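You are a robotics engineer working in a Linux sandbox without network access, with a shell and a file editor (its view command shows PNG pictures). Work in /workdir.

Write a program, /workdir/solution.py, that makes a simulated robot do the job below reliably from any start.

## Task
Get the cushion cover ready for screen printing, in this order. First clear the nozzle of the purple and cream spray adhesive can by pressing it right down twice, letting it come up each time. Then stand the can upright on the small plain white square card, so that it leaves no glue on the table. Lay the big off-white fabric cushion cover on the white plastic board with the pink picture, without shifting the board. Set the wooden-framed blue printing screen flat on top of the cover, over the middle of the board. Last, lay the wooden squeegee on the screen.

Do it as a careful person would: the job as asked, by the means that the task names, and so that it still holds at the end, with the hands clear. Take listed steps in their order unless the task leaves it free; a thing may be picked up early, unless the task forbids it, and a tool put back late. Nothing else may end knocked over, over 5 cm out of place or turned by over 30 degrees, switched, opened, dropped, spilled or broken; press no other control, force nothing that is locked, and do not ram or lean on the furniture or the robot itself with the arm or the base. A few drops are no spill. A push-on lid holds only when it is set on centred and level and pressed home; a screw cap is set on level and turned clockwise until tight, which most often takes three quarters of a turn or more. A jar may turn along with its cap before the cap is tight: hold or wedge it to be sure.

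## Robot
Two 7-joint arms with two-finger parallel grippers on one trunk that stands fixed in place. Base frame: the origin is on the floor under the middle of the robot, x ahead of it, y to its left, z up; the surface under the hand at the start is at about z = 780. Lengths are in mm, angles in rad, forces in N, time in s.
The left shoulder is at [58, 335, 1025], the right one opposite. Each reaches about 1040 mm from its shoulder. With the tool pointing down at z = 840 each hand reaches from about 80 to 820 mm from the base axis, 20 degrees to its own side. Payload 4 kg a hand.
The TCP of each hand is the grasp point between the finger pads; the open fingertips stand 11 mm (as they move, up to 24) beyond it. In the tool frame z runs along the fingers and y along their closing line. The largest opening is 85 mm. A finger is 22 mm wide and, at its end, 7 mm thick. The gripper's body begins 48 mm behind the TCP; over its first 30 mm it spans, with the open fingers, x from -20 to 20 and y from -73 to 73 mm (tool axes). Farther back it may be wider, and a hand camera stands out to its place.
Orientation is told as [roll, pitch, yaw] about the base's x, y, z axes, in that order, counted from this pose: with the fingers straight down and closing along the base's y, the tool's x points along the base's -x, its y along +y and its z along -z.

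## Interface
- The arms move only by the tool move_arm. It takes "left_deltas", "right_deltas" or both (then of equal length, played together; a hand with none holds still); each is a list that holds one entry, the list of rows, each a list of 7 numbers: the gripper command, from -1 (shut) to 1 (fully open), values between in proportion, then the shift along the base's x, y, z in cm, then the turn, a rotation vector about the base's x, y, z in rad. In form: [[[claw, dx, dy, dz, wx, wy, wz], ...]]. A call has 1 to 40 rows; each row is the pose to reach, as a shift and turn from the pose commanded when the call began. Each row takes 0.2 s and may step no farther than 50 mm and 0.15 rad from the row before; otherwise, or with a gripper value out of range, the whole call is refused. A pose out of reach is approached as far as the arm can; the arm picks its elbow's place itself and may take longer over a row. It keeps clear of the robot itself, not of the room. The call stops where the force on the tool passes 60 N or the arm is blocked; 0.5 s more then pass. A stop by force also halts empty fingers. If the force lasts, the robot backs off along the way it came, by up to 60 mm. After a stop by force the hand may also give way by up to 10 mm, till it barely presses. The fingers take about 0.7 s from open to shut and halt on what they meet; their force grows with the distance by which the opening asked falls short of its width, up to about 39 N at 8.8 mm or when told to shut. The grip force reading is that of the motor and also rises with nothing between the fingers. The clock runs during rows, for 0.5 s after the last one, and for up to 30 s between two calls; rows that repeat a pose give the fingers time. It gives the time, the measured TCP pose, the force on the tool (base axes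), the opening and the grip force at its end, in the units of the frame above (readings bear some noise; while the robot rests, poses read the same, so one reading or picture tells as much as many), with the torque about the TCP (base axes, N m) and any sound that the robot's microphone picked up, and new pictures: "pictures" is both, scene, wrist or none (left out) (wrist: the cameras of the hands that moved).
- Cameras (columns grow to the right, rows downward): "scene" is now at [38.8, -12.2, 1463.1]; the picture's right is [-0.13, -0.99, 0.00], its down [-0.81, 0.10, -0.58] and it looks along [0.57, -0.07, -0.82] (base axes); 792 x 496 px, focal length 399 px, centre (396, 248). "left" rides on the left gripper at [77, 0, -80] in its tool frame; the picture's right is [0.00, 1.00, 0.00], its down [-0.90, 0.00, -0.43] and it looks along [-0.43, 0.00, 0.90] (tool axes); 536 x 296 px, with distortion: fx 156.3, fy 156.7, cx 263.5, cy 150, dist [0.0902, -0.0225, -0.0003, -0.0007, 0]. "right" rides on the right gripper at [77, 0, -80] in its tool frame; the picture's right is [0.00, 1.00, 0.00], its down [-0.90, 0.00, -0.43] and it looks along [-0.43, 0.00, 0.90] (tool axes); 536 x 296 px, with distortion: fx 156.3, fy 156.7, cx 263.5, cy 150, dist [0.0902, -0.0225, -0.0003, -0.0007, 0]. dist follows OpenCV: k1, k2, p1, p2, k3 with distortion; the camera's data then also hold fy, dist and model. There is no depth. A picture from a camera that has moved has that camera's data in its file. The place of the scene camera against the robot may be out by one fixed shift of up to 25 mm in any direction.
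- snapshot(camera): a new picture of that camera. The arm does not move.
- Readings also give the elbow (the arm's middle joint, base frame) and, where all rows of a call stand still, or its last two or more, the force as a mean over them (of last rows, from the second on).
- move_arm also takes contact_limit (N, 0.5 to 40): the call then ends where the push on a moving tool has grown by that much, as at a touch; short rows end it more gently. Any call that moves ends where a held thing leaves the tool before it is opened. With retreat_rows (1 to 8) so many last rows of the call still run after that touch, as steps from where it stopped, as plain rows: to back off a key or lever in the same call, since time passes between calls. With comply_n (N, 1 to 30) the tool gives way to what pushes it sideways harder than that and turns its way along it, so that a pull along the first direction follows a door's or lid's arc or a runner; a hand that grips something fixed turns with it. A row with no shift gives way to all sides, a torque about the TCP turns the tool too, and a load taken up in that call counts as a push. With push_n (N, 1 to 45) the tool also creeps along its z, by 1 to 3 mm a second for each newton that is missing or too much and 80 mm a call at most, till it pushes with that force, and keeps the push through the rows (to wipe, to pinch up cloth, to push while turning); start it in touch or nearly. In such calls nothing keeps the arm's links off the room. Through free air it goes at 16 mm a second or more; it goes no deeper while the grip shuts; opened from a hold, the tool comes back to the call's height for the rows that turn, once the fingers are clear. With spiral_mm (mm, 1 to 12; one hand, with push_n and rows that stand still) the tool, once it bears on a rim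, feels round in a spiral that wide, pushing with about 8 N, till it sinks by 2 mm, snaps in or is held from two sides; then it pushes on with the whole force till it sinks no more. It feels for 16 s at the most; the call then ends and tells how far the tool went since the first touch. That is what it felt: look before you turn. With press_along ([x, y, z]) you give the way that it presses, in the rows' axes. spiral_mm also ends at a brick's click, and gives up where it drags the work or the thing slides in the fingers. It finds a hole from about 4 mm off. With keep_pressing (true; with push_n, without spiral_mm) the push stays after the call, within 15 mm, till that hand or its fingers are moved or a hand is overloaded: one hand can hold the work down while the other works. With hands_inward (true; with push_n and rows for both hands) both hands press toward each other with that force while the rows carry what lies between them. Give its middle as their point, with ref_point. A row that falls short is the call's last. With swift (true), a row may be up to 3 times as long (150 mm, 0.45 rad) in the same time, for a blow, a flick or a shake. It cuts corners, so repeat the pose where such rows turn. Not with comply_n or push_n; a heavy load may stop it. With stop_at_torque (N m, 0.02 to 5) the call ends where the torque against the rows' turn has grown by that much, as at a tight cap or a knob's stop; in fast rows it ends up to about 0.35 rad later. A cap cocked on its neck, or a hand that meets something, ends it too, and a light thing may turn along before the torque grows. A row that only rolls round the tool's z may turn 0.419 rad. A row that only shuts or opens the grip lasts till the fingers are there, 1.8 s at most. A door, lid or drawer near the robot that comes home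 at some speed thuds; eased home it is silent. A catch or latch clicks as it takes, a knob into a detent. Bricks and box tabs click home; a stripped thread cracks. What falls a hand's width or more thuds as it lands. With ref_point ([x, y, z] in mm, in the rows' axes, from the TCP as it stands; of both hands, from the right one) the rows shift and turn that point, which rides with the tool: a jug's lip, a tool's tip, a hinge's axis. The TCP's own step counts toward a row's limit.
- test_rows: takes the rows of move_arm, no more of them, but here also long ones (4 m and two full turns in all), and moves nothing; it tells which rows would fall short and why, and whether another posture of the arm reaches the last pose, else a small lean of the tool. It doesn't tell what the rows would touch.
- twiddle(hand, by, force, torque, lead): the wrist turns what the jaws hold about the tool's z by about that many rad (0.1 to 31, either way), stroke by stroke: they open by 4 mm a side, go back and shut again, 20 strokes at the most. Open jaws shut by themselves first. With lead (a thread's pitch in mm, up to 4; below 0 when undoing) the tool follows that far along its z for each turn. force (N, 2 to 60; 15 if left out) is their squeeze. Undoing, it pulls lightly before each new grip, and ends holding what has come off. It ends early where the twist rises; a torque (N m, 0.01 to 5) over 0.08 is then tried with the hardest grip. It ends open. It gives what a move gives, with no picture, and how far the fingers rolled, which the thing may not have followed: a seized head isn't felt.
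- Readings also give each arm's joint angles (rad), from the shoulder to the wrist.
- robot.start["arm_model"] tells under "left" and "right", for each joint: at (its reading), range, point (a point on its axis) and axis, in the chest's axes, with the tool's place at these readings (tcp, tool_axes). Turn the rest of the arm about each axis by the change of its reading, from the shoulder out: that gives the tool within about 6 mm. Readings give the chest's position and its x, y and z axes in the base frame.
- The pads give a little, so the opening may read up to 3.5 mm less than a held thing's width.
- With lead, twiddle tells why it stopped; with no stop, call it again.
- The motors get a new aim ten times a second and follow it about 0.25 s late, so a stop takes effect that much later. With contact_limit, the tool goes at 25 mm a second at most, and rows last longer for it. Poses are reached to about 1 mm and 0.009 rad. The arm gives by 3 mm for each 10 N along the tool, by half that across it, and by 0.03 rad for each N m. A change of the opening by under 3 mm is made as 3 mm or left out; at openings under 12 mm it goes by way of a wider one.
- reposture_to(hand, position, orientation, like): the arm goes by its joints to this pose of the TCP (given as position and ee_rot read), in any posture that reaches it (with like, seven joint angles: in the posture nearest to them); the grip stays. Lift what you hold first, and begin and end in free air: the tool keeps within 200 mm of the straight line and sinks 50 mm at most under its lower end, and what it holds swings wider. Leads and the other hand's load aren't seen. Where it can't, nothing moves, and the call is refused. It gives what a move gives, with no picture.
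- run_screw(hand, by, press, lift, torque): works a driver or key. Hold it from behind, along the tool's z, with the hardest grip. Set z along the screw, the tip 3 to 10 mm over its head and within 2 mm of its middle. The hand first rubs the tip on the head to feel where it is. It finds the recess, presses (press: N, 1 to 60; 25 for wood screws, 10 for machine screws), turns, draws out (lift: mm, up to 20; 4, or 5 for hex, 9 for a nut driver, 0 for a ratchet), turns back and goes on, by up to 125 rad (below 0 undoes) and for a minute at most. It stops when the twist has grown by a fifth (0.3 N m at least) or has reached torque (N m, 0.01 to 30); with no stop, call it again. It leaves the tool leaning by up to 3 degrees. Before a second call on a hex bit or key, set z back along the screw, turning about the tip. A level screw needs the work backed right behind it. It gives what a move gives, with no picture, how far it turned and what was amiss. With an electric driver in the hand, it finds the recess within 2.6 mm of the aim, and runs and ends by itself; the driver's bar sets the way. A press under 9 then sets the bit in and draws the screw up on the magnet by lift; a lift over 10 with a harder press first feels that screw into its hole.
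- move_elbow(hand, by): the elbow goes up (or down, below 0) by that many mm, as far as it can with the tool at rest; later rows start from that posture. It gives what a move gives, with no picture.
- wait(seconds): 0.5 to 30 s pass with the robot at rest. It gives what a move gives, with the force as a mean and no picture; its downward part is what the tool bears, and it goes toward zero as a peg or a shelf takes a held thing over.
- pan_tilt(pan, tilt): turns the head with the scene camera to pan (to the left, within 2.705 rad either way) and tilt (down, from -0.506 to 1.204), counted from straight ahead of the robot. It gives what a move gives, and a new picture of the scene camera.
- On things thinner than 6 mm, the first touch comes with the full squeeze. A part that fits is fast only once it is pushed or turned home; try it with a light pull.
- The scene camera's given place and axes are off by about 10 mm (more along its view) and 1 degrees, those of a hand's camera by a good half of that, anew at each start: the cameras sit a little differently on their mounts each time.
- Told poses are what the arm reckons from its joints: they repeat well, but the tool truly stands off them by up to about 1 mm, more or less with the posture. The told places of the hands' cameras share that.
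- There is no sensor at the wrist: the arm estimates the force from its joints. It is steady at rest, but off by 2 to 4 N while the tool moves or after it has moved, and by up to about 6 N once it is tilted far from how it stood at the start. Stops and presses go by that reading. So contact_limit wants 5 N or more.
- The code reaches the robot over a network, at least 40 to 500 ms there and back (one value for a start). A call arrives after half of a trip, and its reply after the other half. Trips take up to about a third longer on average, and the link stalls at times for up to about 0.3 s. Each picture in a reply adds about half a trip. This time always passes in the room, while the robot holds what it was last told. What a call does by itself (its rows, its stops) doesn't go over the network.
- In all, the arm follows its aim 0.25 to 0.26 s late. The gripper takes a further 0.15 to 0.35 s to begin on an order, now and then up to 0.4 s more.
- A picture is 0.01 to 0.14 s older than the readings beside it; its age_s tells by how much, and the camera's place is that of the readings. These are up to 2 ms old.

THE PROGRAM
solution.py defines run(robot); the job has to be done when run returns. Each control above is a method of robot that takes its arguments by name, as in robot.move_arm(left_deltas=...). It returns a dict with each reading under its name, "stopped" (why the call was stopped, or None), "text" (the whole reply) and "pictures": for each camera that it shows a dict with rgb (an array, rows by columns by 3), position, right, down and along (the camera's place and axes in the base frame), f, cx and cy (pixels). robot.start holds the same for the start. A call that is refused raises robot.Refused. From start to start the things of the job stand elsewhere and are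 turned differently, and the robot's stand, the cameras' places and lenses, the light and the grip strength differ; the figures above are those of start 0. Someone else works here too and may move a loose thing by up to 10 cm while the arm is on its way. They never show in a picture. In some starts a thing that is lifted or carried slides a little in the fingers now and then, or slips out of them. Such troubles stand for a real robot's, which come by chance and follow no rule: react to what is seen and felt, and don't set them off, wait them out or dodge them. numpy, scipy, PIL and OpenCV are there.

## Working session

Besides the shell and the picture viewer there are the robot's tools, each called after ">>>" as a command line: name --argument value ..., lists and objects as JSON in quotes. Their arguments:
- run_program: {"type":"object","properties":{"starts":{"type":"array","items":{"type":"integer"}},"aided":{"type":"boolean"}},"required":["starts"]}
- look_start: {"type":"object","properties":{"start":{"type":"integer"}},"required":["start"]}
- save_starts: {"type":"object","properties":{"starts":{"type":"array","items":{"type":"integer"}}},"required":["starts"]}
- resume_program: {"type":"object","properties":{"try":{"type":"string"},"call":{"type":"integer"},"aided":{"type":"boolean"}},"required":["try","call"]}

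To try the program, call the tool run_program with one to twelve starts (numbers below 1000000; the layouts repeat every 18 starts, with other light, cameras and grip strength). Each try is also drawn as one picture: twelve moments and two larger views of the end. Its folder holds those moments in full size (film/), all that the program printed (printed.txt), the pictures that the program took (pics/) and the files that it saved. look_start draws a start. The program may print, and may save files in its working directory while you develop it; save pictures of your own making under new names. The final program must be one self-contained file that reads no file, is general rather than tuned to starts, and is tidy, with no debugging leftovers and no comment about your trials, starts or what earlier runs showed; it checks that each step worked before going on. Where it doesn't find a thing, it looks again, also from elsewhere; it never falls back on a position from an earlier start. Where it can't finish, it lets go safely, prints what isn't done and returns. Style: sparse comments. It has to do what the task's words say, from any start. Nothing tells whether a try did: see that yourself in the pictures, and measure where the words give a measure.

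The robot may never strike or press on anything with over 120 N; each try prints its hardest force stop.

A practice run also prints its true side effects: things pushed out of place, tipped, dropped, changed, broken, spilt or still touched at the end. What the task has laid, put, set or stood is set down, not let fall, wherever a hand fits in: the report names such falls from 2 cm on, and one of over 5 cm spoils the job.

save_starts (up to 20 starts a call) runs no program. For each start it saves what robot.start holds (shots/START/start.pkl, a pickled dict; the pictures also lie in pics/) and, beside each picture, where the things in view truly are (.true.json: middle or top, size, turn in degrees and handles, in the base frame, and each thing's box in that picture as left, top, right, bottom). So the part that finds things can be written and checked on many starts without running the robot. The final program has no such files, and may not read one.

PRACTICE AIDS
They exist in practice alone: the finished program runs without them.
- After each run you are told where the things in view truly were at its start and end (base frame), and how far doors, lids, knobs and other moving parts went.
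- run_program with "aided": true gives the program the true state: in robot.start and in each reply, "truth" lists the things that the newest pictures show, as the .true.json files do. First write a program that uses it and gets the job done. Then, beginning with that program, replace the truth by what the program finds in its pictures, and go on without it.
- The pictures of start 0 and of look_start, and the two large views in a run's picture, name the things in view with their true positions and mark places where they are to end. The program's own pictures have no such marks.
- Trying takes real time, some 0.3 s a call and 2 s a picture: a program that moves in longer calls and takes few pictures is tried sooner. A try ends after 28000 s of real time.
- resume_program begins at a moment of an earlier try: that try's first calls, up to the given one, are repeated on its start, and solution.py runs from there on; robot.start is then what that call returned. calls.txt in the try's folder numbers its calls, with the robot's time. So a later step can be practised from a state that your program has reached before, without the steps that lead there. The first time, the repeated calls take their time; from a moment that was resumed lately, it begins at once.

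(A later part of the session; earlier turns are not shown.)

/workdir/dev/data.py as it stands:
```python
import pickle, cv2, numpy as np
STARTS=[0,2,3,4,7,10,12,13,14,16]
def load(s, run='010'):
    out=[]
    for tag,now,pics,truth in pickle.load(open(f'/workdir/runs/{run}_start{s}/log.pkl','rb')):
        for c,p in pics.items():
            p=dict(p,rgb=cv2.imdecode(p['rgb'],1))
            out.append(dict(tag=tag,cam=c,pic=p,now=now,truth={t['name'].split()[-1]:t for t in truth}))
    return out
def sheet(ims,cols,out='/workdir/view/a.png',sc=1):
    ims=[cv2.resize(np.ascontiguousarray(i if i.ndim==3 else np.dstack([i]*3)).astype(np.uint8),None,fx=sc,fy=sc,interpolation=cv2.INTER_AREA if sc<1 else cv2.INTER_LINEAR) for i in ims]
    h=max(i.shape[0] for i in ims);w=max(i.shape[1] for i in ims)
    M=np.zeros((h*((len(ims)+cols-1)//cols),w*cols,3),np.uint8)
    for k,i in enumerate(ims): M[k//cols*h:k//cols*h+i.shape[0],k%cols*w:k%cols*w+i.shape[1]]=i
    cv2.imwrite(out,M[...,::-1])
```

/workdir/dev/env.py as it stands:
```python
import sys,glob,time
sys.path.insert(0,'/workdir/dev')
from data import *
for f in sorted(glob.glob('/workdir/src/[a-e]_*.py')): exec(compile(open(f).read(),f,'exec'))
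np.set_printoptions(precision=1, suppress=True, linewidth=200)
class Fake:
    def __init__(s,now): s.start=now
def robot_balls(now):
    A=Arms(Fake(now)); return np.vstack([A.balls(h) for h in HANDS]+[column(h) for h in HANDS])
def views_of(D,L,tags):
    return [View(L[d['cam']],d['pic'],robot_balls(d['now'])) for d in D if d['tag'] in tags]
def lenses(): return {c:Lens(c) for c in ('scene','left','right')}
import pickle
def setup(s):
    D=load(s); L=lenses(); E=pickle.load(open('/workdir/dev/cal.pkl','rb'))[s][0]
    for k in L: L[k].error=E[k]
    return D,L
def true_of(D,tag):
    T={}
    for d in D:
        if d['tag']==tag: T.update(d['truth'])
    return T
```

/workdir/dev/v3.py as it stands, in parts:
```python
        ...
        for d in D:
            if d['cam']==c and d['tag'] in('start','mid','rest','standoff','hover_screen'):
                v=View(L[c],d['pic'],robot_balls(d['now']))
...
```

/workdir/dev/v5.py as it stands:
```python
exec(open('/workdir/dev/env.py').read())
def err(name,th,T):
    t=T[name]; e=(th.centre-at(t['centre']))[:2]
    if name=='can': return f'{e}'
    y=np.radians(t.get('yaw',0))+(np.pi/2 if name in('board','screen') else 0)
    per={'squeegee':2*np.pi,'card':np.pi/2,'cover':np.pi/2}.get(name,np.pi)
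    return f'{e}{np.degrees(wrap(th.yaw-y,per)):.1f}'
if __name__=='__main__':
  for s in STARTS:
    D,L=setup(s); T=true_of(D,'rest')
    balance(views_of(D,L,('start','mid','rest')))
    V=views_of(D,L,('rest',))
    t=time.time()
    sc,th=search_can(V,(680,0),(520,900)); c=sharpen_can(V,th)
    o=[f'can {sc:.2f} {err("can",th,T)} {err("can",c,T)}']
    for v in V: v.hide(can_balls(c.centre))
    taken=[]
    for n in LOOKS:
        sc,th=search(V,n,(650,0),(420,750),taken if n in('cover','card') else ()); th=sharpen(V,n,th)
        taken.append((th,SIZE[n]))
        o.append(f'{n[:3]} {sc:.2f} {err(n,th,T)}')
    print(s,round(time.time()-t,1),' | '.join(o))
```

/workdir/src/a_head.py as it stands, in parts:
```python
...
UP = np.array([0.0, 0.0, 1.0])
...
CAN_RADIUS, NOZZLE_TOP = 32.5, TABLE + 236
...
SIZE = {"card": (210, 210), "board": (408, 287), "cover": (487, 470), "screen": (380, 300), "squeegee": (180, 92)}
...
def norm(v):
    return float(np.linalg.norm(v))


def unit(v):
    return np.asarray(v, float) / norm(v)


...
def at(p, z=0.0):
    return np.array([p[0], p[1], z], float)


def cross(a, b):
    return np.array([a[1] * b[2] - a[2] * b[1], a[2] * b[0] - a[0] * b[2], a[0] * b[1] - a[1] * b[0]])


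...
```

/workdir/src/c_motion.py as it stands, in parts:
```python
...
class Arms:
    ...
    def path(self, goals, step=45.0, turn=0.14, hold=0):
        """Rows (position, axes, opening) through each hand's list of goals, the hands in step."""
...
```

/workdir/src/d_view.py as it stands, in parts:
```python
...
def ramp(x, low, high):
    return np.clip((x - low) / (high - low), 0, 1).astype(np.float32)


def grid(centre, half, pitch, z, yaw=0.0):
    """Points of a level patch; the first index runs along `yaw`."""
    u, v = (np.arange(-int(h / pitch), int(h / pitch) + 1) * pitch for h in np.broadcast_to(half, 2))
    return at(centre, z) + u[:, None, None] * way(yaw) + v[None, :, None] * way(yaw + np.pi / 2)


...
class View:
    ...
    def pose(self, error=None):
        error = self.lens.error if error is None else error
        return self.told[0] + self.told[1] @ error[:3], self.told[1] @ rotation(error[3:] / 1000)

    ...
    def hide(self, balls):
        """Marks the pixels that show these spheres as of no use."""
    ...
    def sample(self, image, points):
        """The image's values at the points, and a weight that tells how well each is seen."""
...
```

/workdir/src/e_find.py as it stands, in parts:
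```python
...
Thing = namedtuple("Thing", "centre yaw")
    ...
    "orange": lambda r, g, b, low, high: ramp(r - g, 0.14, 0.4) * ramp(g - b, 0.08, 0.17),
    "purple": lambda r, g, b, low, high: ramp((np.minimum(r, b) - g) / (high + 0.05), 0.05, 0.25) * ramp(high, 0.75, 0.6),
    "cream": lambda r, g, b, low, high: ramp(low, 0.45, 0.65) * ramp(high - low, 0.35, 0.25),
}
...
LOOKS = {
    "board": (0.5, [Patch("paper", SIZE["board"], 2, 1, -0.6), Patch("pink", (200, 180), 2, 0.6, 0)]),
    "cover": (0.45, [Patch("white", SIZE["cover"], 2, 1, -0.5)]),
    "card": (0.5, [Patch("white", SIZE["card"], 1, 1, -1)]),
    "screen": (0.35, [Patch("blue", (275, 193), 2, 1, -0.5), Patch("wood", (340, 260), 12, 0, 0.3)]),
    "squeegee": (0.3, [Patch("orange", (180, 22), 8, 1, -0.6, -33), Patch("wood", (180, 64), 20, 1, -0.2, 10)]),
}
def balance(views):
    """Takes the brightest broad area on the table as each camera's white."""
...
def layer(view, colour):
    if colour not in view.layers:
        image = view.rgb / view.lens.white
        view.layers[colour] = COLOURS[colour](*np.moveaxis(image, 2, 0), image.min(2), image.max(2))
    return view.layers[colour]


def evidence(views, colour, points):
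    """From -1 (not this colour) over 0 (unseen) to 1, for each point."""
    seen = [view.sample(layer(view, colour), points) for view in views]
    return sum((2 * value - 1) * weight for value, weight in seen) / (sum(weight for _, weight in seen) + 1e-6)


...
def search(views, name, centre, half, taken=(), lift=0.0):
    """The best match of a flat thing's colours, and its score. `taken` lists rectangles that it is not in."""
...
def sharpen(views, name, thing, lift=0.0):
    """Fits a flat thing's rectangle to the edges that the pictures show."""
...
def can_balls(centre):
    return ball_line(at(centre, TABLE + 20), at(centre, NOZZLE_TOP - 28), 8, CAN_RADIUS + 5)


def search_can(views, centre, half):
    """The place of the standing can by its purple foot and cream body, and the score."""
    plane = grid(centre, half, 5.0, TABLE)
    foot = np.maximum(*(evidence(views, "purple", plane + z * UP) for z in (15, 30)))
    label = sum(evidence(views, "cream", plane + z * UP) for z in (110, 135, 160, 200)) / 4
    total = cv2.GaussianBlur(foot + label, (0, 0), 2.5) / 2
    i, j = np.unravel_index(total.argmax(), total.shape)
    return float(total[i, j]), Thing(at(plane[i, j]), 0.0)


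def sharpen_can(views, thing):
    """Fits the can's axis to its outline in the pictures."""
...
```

```bash
cd /workdir && sed -i 's/8, 1, -0.6, -33)/8, 1, -0.6, -35)/' src/e_find.py && cat > dev/v6.py <<'E'
exec(open('/workdir/dev/v5.py').read().replace("__name__=='__main__'","0"))
for s in STARTS[:-1]:
    D,L=setup(s)
    balance(views_of(D,L,('start','mid','rest')))
    o=[]
    for tag in ('standoff','again','placed','rest2'):
        T=true_of(D,tag); V=views_of(D,L,(tag,))
        sc,th=search_can(V,T['can']['centre'],160); c=sharpen_can(V,th)
        o.append(f'{tag[:3]} {sc:.2f} {err("can",c,T)}')
    for v in V: v.hide(can_balls(c.centre))
    # absent scores
    sc,th=search(V,'card',T['card']['centre'],130); o.append(f'card {sc:.2f} {err("card",sharpen(V,"card",th),T)}')
    ab=[search_can(V,(680,0),(520,900))[0]]
    for n in LOOKS:
        V=views_of(D,L,('rest2',))
        for v in V: v.hide(np.array([[*at(T[n]['centre'],780),norm(SIZE[n])/2]]))
        taken=[(Thing(at(T[k]['centre']),np.radians(T[k].get('yaw',90))+np.pi/2),SIZE[k]) for k in ('board','cover') if k!=n and n in('cover','card')]
        ab.append(search(V,n,(650,0),(420,750),taken)[0])
    for n in ('squeegee','screen'):
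        T=true_of(D,'hover_'+n); V=views_of(D,L,('hover_'+n,))
        sc,th=search(V,n,T[n]['centre'],130); o.append(f'{n[:3]} {sc:.2f} {err(n,sharpen(V,n,th),T)}')
    print(s,' | '.join(o),'absent',np.round(np.array(ab)*100))
E
python dev/v6.py
```

```text
0 sta 0.74 [ 0.  -0.5] | aga 0.87 [-2.5 -2. ] | pla 0.26 [-131.  -36.] | res 0.68 [0.  1.5] | card 0.79 [-0.6  1.5]0.1 | squ 0.62 [-0.8  1.7]0.1 | scr 0.63 [-1.2  0. ]-0.5 absent [ 8. 20. 10. 22.  7. 11.]
2 sta 0.86 [-1.  -0.5] | aga 0.85 [ 0.  -0.5] | pla 0.42 [ 1. -1.] | res 0.44 [-1.  -0.5] | card 0.84 [-0.9  0.2]0.2 | squ 0.54 [ 0.5 -1. ]0.1 | scr 0.71 [-0.6 -1.6]0.4 absent [ 0. 21. 12. 21.  5. 10.]
3 sta 0.24 [0.5 1. ] | aga 0.18 [  16.5 -140.5] | pla 0.32 [0.5 1.5] | res 0.58 [-1.   1.5] | card 0.63 [0.2 0.8]0.5 | squ 0.63 [-0.6  1.2]0.1 | scr 0.70 [ 0.5 -3.3]0.3 absent [ 6. 18.  9. 24.  4. 12.]
4 sta 0.72 [-1.5  0. ] | aga 0.76 [-4.5 -1.5] | pla 0.30 [-135.  -90.] | res 0.49 [-0.5  0. ] | card 0.85 [-0.6 -0. ]-0.5 | squ 0.64 [ 1.6 -0.5]-0.0 | scr 0.64 [ 0.3 -0.1]-0.0 absent [ 0. 18. 11. 24.  3. 11.]
7 sta 0.79 [-1.   0.5] | aga 0.78 [-2. -1.] | pla 0.32 [0. 0.] | res 0.75 [-1.5  0.5] | card 0.82 [-0.8  1.6]-0.3 | squ 0.60 [ 0.3 -1.6]0.2 | scr 0.69 [-1.  -1.6]0.1 absent [32. 19. 11. 21.  5. 11.]
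10 sta 0.86 [-2.5 -1. ] | aga 0.85 [-2.5 -1. ] | pla 0.45 [ 0. -1.] | res 0.66 [0.  0.5] | card 0.78 [0.  0.9]-0.5 | squ 0.65 [ 0.2 -1.9]0.1 | scr 0.64 [-1.4 -1.4]-0.4 absent [ 0. 18. 17. 22.  6. 10.]
12 sta 0.81 [ 0.  -1.5] | aga 0.68 [-3. -2.] | pla 0.30 [-145.  -65.] | res 0.65 [ 0. -1.] | card 0.78 [-1.1 -0.5]0.3 | squ 0.55 [ 0.6 -1.5]0.1 | scr 0.64 [-0.5 -2.3]-0.2 absent [ 3. 20. 10. 22.  8. 11.]
13 sta 0.75 [-1.5  0. ] | aga 0.75 [-2.5  0.5] | pla 0.28 [-145.   20.] | res 0.71 [-0.5 -0.5] | card 0.74 [-1.7 -0.1]0.2 | squ 0.63 [1.  0.1]-0.1 | scr 0.66 [-0.5 -0.3]0.0 absent [ 0. 19. 11. 22.  6. 14.]
14 sta 0.70 [-2.  1.] | aga 0.65 [-5.  2.] | pla 0.27 [-135.   25.] | res 0.56 [0.5 1.5] | card 0.83 [1.1 1.6]0.4 | squ 0.64 [-0.1  1.6]0.2 | scr 0.59 [-1.4  0.2]-0.0 absent [ 0. 18. 10. 21.  6. 16.]/workdir/src/e_find.py:149: RuntimeWarning: invalid value encountered in arccos
  out = way(heading(sight) + side * np.arccos(-CAN_RADIUS / norm(sight)))
```

```bash
cd /workdir && cat > dev/v7.py <<'E'
exec(open('/workdir/dev/env.py').read())
ims=[]
for s in (0,3,4,12):
    D,L=setup(s)
    balance(views_of(D,L,('start','mid','rest')))
    for tag in ('rest','again','placed'):
        T=true_of(D,tag)
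        for v in views_of(D,L,(tag,)):
            c=at(T['can']['centre']); sight=unit(at(c-v.pose()[0])); lat=cross(sight,UP)
            u=np.arange(-50,51.); z=np.arange(1030,760,-1.)
            P=c+z[:,None,None]*UP+u[:,None]*lat-sight*np.sqrt(np.maximum(32.5**2-u*u,0))[:,None]
            a,w=v.sample(v.rgb/v.lens.white*230,P); a=np.clip(a,0,255)
            a[10::50,:6]=(255,0,0)
            b=np.dstack([v.sample(layer(v,k),P)[0] for k in('purple','cream','purple')])*255
            ims.append(np.hstack([a,b]))
            if tag!='rest': print(s,tag,'foot',np.round(a[225:245,35:65].mean((0,1))/2.3),'label',np.round(np.median(a[90:170,30:70],(0,1))/2.3))
sheet(ims,10,sc=0.95)
E
python dev/v7.py
```

```text
0 again foot [26. 15. 24.] label [85. 73. 67.]
0 placed foot [39. 31. 35.] label [73. 63. 57.]
3 again foot [24. 19. 20.] label [60. 55. 48.]
3 placed foot [25. 19. 23.] label [61. 56. 50.]
4 again foot [25. 16. 25.] label [67. 64. 59.]
4 placed foot [37. 32. 38.] label [70. 67. 61.]
12 again foot [24. 14. 22.] label [74. 67. 59.]
12 placed foot [44. 36. 40.] label [80. 72. 63.]
```

View /workdir/view/a.png

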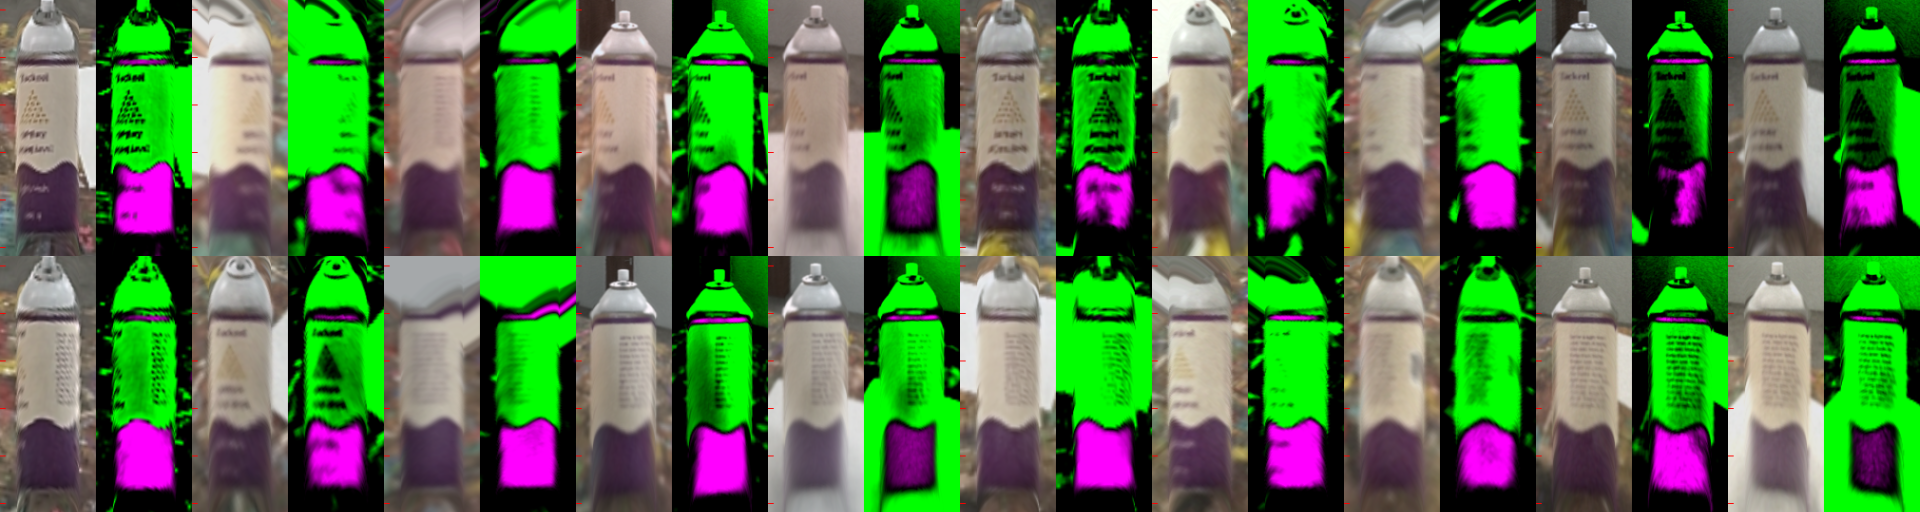

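```bash
cd /workdir && python - <<'E'
s=open('src/e_find.py').read()
s=s.replace('''ramp((np.minimum(r, b) - g) / (high + 0.05), 0.05, 0.25) * ramp(high, 0.75, 0.6)''','''ramp((np.minimum(r, b) - g) / (high + 0.05), 0.0, 0.14) * ramp(high, 0.7, 0.55)''')
s=s.replace('''ramp(low, 0.45, 0.65) * ramp(high - low, 0.35, 0.25)''','''ramp(low, 0.35, 0.58) * ramp(high - low, 0.35, 0.25)''')
s=s.replace('''def evidence(views, colour, points):
    """From -1 (not this colour) over 0 (unseen) to 1, for each point."""
    seen = [view.sample(layer(view, colour), points) for view in views]
''','''def evidence(views, colour, points, bulge=0.0):
    """From -1 (not this colour) over 0 (unseen) to 1, for each point, or `bulge` nearer to each camera."""
    seen = []
    for view in views:
        toward = (view.pose()[0] - points) * [1, 1, 0]
        seen.append(view.sample(layer(view, colour), points + bulge * toward / (np.linalg.norm(toward, axis=-1, keepdims=True) + 1)))
''')
s=s.replace('''    foot = np.maximum(*(evidence(views, "purple", plane + z * UP) for z in (15, 30)))
    label = sum(evidence(views, "cream", plane + z * UP) for z in (110, 135, 160, 200)) / 4
    total = cv2.GaussianBlur(foot + label, (0, 0), 2.5) / 2
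''','''    foot = sum(evidence(views, "purple", plane + z * UP, 30) for z in (12, 30, 48)) / 3
    label = sum(evidence(views, "cream", plane + z * UP, 30) for z in (85, 110, 135, 160)) / 4
    total = cv2.GaussianBlur(0.6 * foot + 0.4 * label, (0, 0), 2.0)
''')
s=s.replace("np.arccos(-CAN_RADIUS / norm(sight))","np.arccos(-CAN_RADIUS / max(norm(sight), CAN_RADIUS))")
open('src/e_find.py','w').write(s)
E
python dev/v6.py | cut -c1-118,200-; python dev/v5.py | cut -c1-50
```

```text
0 sta 0.86 [-0.5 -1. ] | aga 0.88 [-2.  -1.5] | pla 0.73 [-1.  -0.5] | res 0.87 [0.  1.5] | card 0.79 [-0.6  1.5]0.1 |1.]
2 sta 0.91 [-1.  0.] | aga 0.91 [ 0.  -0.5] | pla 0.85 [ 0.5 -1. ] | res 0.86 [-1.  -0.5] | card 0.84 [-0.9  0.2]0.2 |.]
3 sta 0.64 [0. 1.] | aga 0.47 [1. 1.] | pla 0.55 [1.  1.5] | res 0.80 [-1.   1.5] | card 0.63 [0.2 0.8]0.5 | squ 0.63 
4 sta 0.80 [-1.   0.5] | aga 0.79 [-4.5 -1.5] | pla 0.74 [-2.5 -0.5] | res 0.87 [-1.  0.] | card 0.85 [-0.5 -0. ]-0.5  11.]
7 sta 0.84 [-1.5  0. ] | aga 0.86 [-2. -1.] | pla 0.77 [0.5 0. ] | res 0.92 [-1.5  0.5] | card 0.82 [-0.8  1.6]-0.3 | ]
10 sta 0.88 [-3. -1.] | aga 0.86 [-1.5 -1.5] | pla 0.82 [ 0. -1.] | res 0.85 [0.  0.5] | card 0.78 [0.  0.9]-0.5 | squ
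12 sta 0.84 [ 0.  -1.5] | aga 0.76 [-2. -2.] | pla 0.54 [-1.5 -2.5] | res 0.92 [ 0. -1.] | card 0.78 [-1.1 -0.5]0.3 | .]
13 sta 0.89 [-1.5  0. ] | aga 0.88 [-0.5  0. ] | pla 0.75 [-1.5 -0.5] | res 0.93 [-1.  -0.5] | card 0.74 [-1.7 -0.1]0.14.]
14 sta 0.86 [-2.  1.] | aga 0.85 [-5.5  2. ] | pla 0.72 [-0.5  1. ] | res 0.89 [0.5 1.5] | card 0.83 [1.1 1.6]0.4 | sq
0 4.7 can 0.89 [6. 0.] [-1.   0.5] | boa 0.67 [-0.
2 2.5 can 0.91 [7. 1.] [-1.5  0. ] | boa 0.70 [-1.
3 2.6 can 0.75 [10.  0.] [0.5 0.5] | boa 0.71 [1.6
4 2.7 can 0.86 [8. 2.] [-1.  0.] | boa 0.69 [-0.5 
7 2.6 can 0.90 [7. 4.] [-1.5  0.5] | boa 0.60 [-1.
10 4.7 can 0.94 [10.  0.] [-1.   0.5] | boa 0.71 [
12 2.6 can 0.91 [8. 2.] [-0.5 -0.5] | boa 0.67 [-0
13 3.6 can 0.92 [7. 4.] [-1.5  0. ] | boa 0.67 [-1
14 4.6 can 0.89 [12.  6.] [0.5 1.5] | boa 0.67 [-1
16 3.0 can 0.80 [4. 2.] [0.  0.5] | boa 0.53 [-1.1
```

```bash
cd /workdir && python -c "
import sys; sys.path.insert(0,'dev')
from data import *
for s in STARTS[:-1]:
    D=load(s)
    for d in D:
        if d['tag'] in('lift_screen',) and d['cam']=='left':
            n=d['now'];t=d['truth'].get('screen'); print(s,n['left_finger_force'],n['left_width'],n['left_contact_force'],n['left_wrist_torque'],n['left_position'],n['left_ee_rot'],t['centre'],t['tilt'],t['foot_top_z'], round(np.hypot(*(np.array(t['centre'])-n['left_position'])[:2])))
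"; cat > dev/v8.py <<'E'
exec(open('/workdir/dev/env.py').read())
exec('''
def bare_table(views, plane):
    maps = []
    for view in views:
        image, weight = view.sample(view.rgb, plane)
        maps.append((cv2.GaussianBlur(image, (0, 0), 1.0) - cv2.GaussianBlur(image, (0, 0), 3), weight > 0.01))
    def mean(x): return cv2.GaussianBlur(x.sum(2), (0, 0), 3)
    best=np.zeros(plane.shape[:2],np.float32); tot=0; n=0
    for (a, seen_a), (b, seen_b) in itertools.combinations(maps, 2):
        c = mean(a * b) / np.sqrt((mean(a * a) + 10) * (mean(b * b) + 10)) * seen_a * seen_b
        best=np.maximum(best,c); tot=tot+c; n=n+(seen_a&seen_b)
    return best, tot/np.maximum(n,1)
''')
ims=[]
for s in (0,7,14,16):
    D,L=setup(s)
    V=views_of([d for d in D if not(d['tag']=='start' and d['cam']=='scene')],L,('start','mid','rest'))
    P=grid((650,0),(600,1150),5,780)
    S=[v.sample(v.rgb,P) for v in V]
    I=sum(a*w[...,None] for a,w in S)/(sum(w for a,w in S)[...,None]+1e-6)
    b,m=bare_table(V,P)
    ims+=[x[::-1,::-1] for x in (I,(b>0.7)*128+(b>0.8)*127,(m>0.4)*128+(m>0.55)*127)]
sheet(ims,3,sc=1.35)
E
python dev/v8.py
```

```text
0 39.2 28.0 [0.8, 0.5, -2.8] [-0.74, 0.15, -0.07] [395.4, 170.7, 858.9] [0.007, 0.002, 3.129] [397.0, 346.0, 835.0] 2 [818.0, 852.0] 175
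2 20.4 29.6 [-0.3, 0.0, -5.2] [-0.51, -0.06, -0.09] [427.5, 326.6, 859.3] [0.007, -0.002, -2.986] [401.0, 499.0, 816.0] 8 [780.0, 852.0] 174
3 25.5 29.6 [-0.7, 1.0, -2.7] [-0.67, -0.23, 0.06] [402.1, 320.8, 859.5] [0.007, -0.002, -2.981] [376.0, 493.0, 817.0] 8 [780.0, 853.0] 174
4 33.0 28.4 [2.3, 0.0, -3.9] [0.63, 0.66, -0.05] [269.6, 818.3, 859.1] [0.0, 0.002, -2.935] [306.0, 646.0, 835.0] 2 [816.0, 853.0] 176
7 25.5 29.6 [-0.6, 0.7, -4.9] [-0.72, -0.36, 0.03] [452.3, 394.1, 859.3] [0.004, 0.002, -2.707] [378.0, 551.0, 816.0] 8 [780.0, 853.0] 174
10 33.9 28.0 [-0.4, -0.4, -4.2] [-0.44, -0.07, -0.07] [421.5, 296.9, 858.7] [0.007, 0.003, -3.123] [418.0, 433.0, 837.0] 1 [822.0, 852.0] 136
12 28.1 27.9 [-1.0, 0.6, -5.5] [-0.62, -0.13, -0.03] [416.3, 277.9, 858.8] [0.008, 0.002, 3.14] [417.0, 414.0, 836.0] 2 [820.0, 852.0] 136
13 31.1 28.4 [-0.2, 0.4, -3.7] [-0.82, -0.1, -0.23] [491.4, 345.9, 858.8] [-0.002, -0.002, -3.007] [467.0, 520.0, 834.0] 2 [817.0, 852.0] 176
14 36.2 27.9 [-1.0, 0.1, -5.9] [-0.41, -0.3, -0.04] [464.5, 528.3, 858.6] [0.005, -0.002, 3.142] [464.0, 664.0, 838.0] 1 [823.0, 852.0] 136
```

View /workdir/view/a.png

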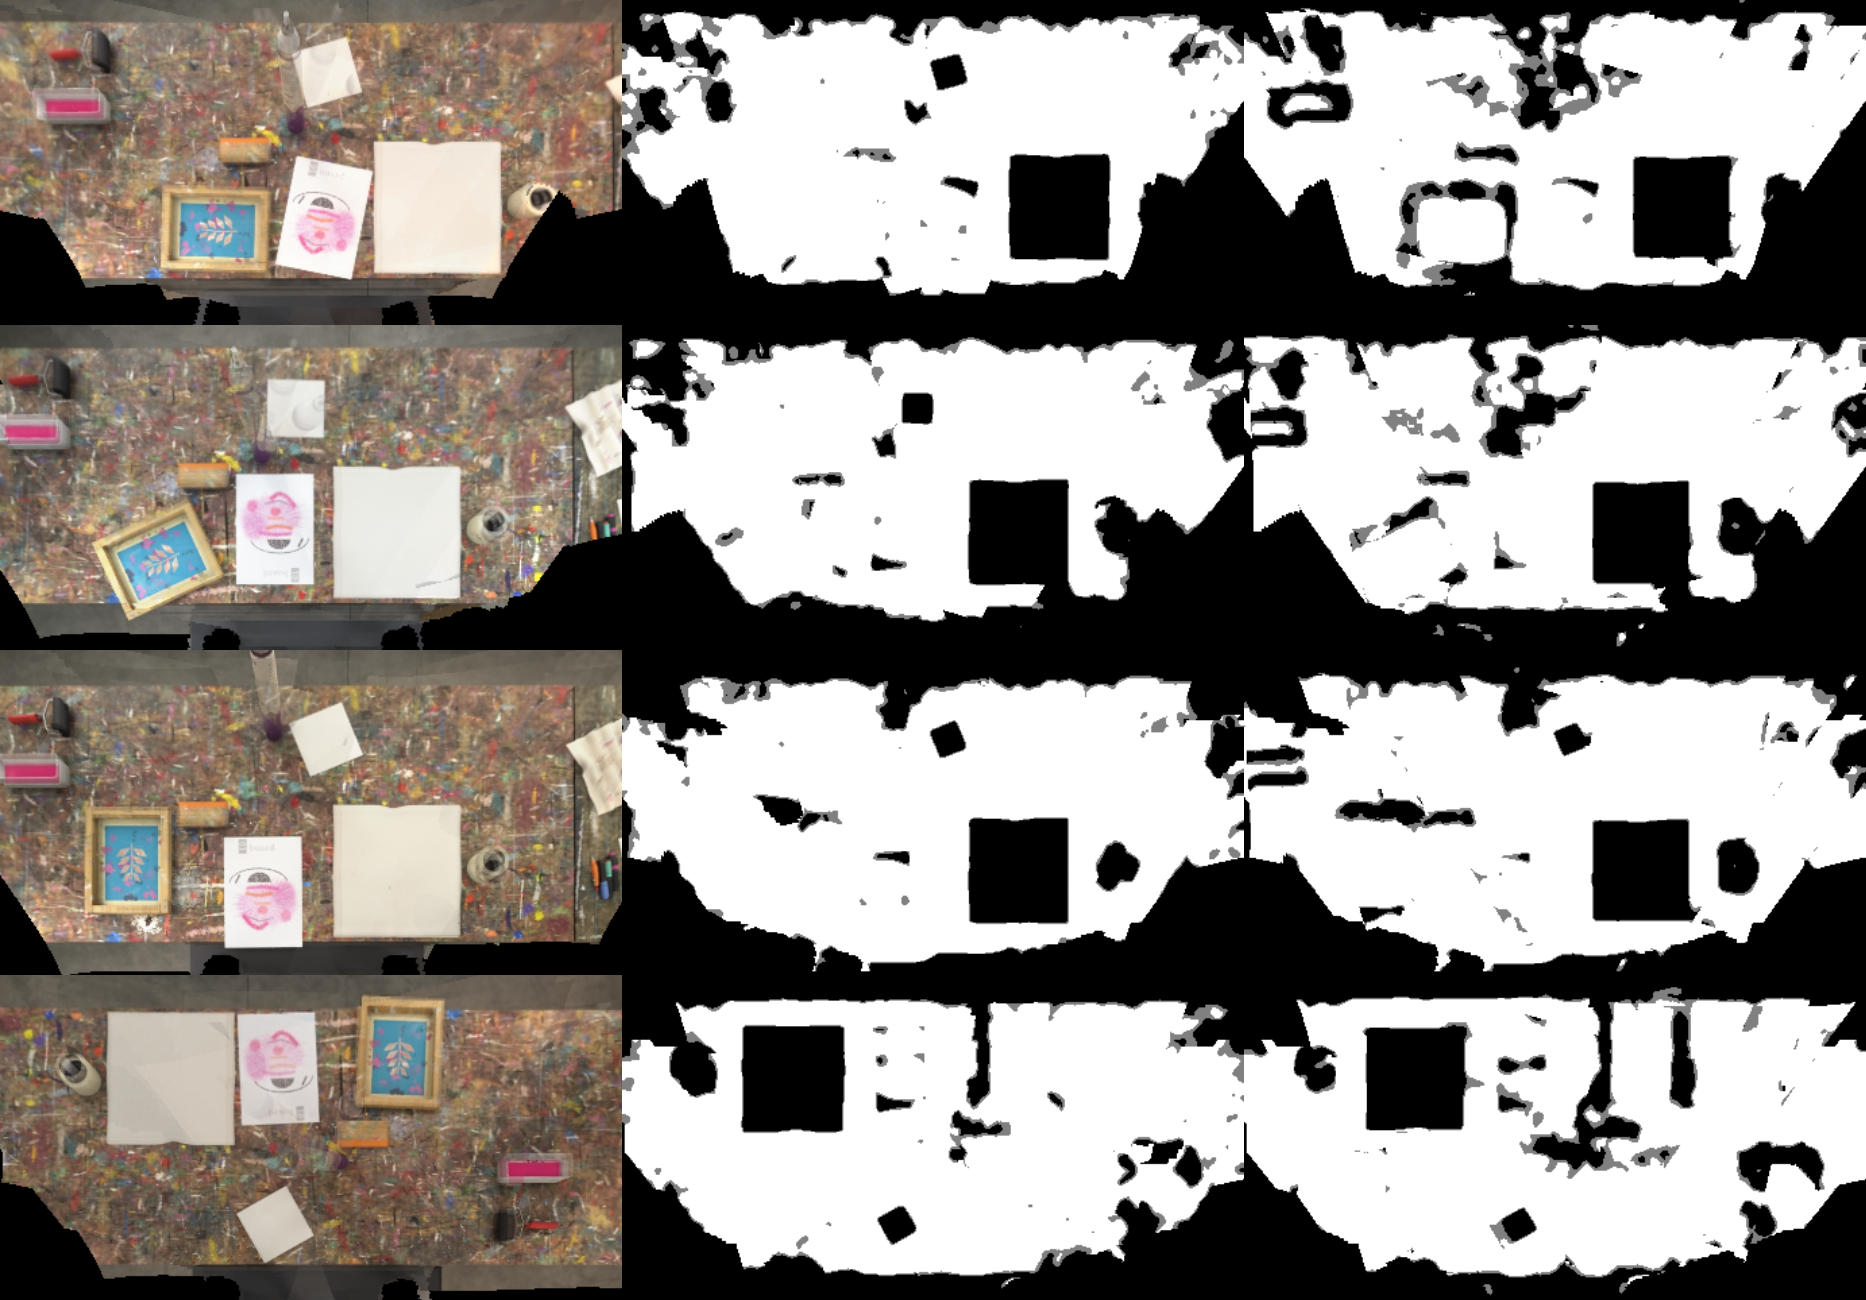

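```bash
cd /workdir && python -c "
import sys; sys.path.insert(0,'dev')
from data import *
for s in STARTS:
    last={}
    for d in load(s):
        for n,t in d['truth'].items():
            c=np.array(t['centre'][:2])
            if n in last and np.linalg.norm(c-last[n][0])>12 and not (n in('can','nozzle') and d['tag']=='carried'): print(s,n,last[n][1],'->',d['tag'],c-last[n][0])
            last[n]=(c,d['tag'])
"; cat runs/010_start0/printed.txt | head -12 | cut -c1-150; sed -n 1,200p runs/010_start0/calls.txt | awk '{printf \"%s %s %s; \", $1,$2,$4}'
```

```text
2 squeegee hover_squeegee -> lift_squeegee [17.  0.]
3 card lifted -> carried [111. -73.]
10 screen hover_squeegee -> lift_squeegee [23. -2.]
10 squeegee hover_squeegee -> lift_squeegee [19.  1.]
14 screen lift_screen -> carry_screen [ -5. -45.]
standoff r [686.9   3.1 939.9] F [ 0.4 -1.1 -0.4] w 85.2   ([784.0, 55.0, 888.0], -113.0, 0)
over r [ 778.9   52.3 1040.1] F [ 0.9  0.2 -0.1] w 0.0   ([784.0, 55.0, 888.0], -113.0, 0)
press r [ 779.5   53.1 1026. ] F [2.1 1.3 1.8] w 0.0 stopped in row 11 (right hand) click
up r [ 777.3   50.9 1038.2] F [ 1.4 -0.7 -1.6] w 0.0  
press r [ 778.6   51.9 1025.7] F [0.3 0.8 2. ] w 0.0 stopped in row 10 (right hand) click
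up r [ 777.8   51.8 1038. ] F [ 0.8 -0.4 -2.2] w 0.0  
at r [784.1  55.2 920. ] F [ 0.5  0.4 -0.5] w 85.2  
held r [784.4  54.7 920.3] F [-0.1  0.6 -0.3] w 64.4   ([784.0, 55.0, 888.0], -113.0, 0)
lifted r [783.8  55.3 963.8] F [ 0.9  0.1 -6.9] w 64.4   ([783.0, 56.0, 932.0], -113.0, 0)
carried r [973.2 -63.1 965.6] F [ 1.   0.8 -6.2] w 64.4   ([973.0, -62.0, 934.0], -125.0, 0) ([983.0, -60.0, 781.0], 106.0, 0)
down r [974.1 -62.6 921.5] F [ 1.7  0.3 -1.6] w 64.4 stopped in row 11 (right hand) 
([974.0, -63.0, 890.0], -125.0, 0) ([983.0, -60.0, 781.0], 106.0, 0)awk: cmd. line:1: {printf \"%s %s %s; \", $1,$2,$4}
awk: cmd. line:1:         ^ backslash not last character on line
```

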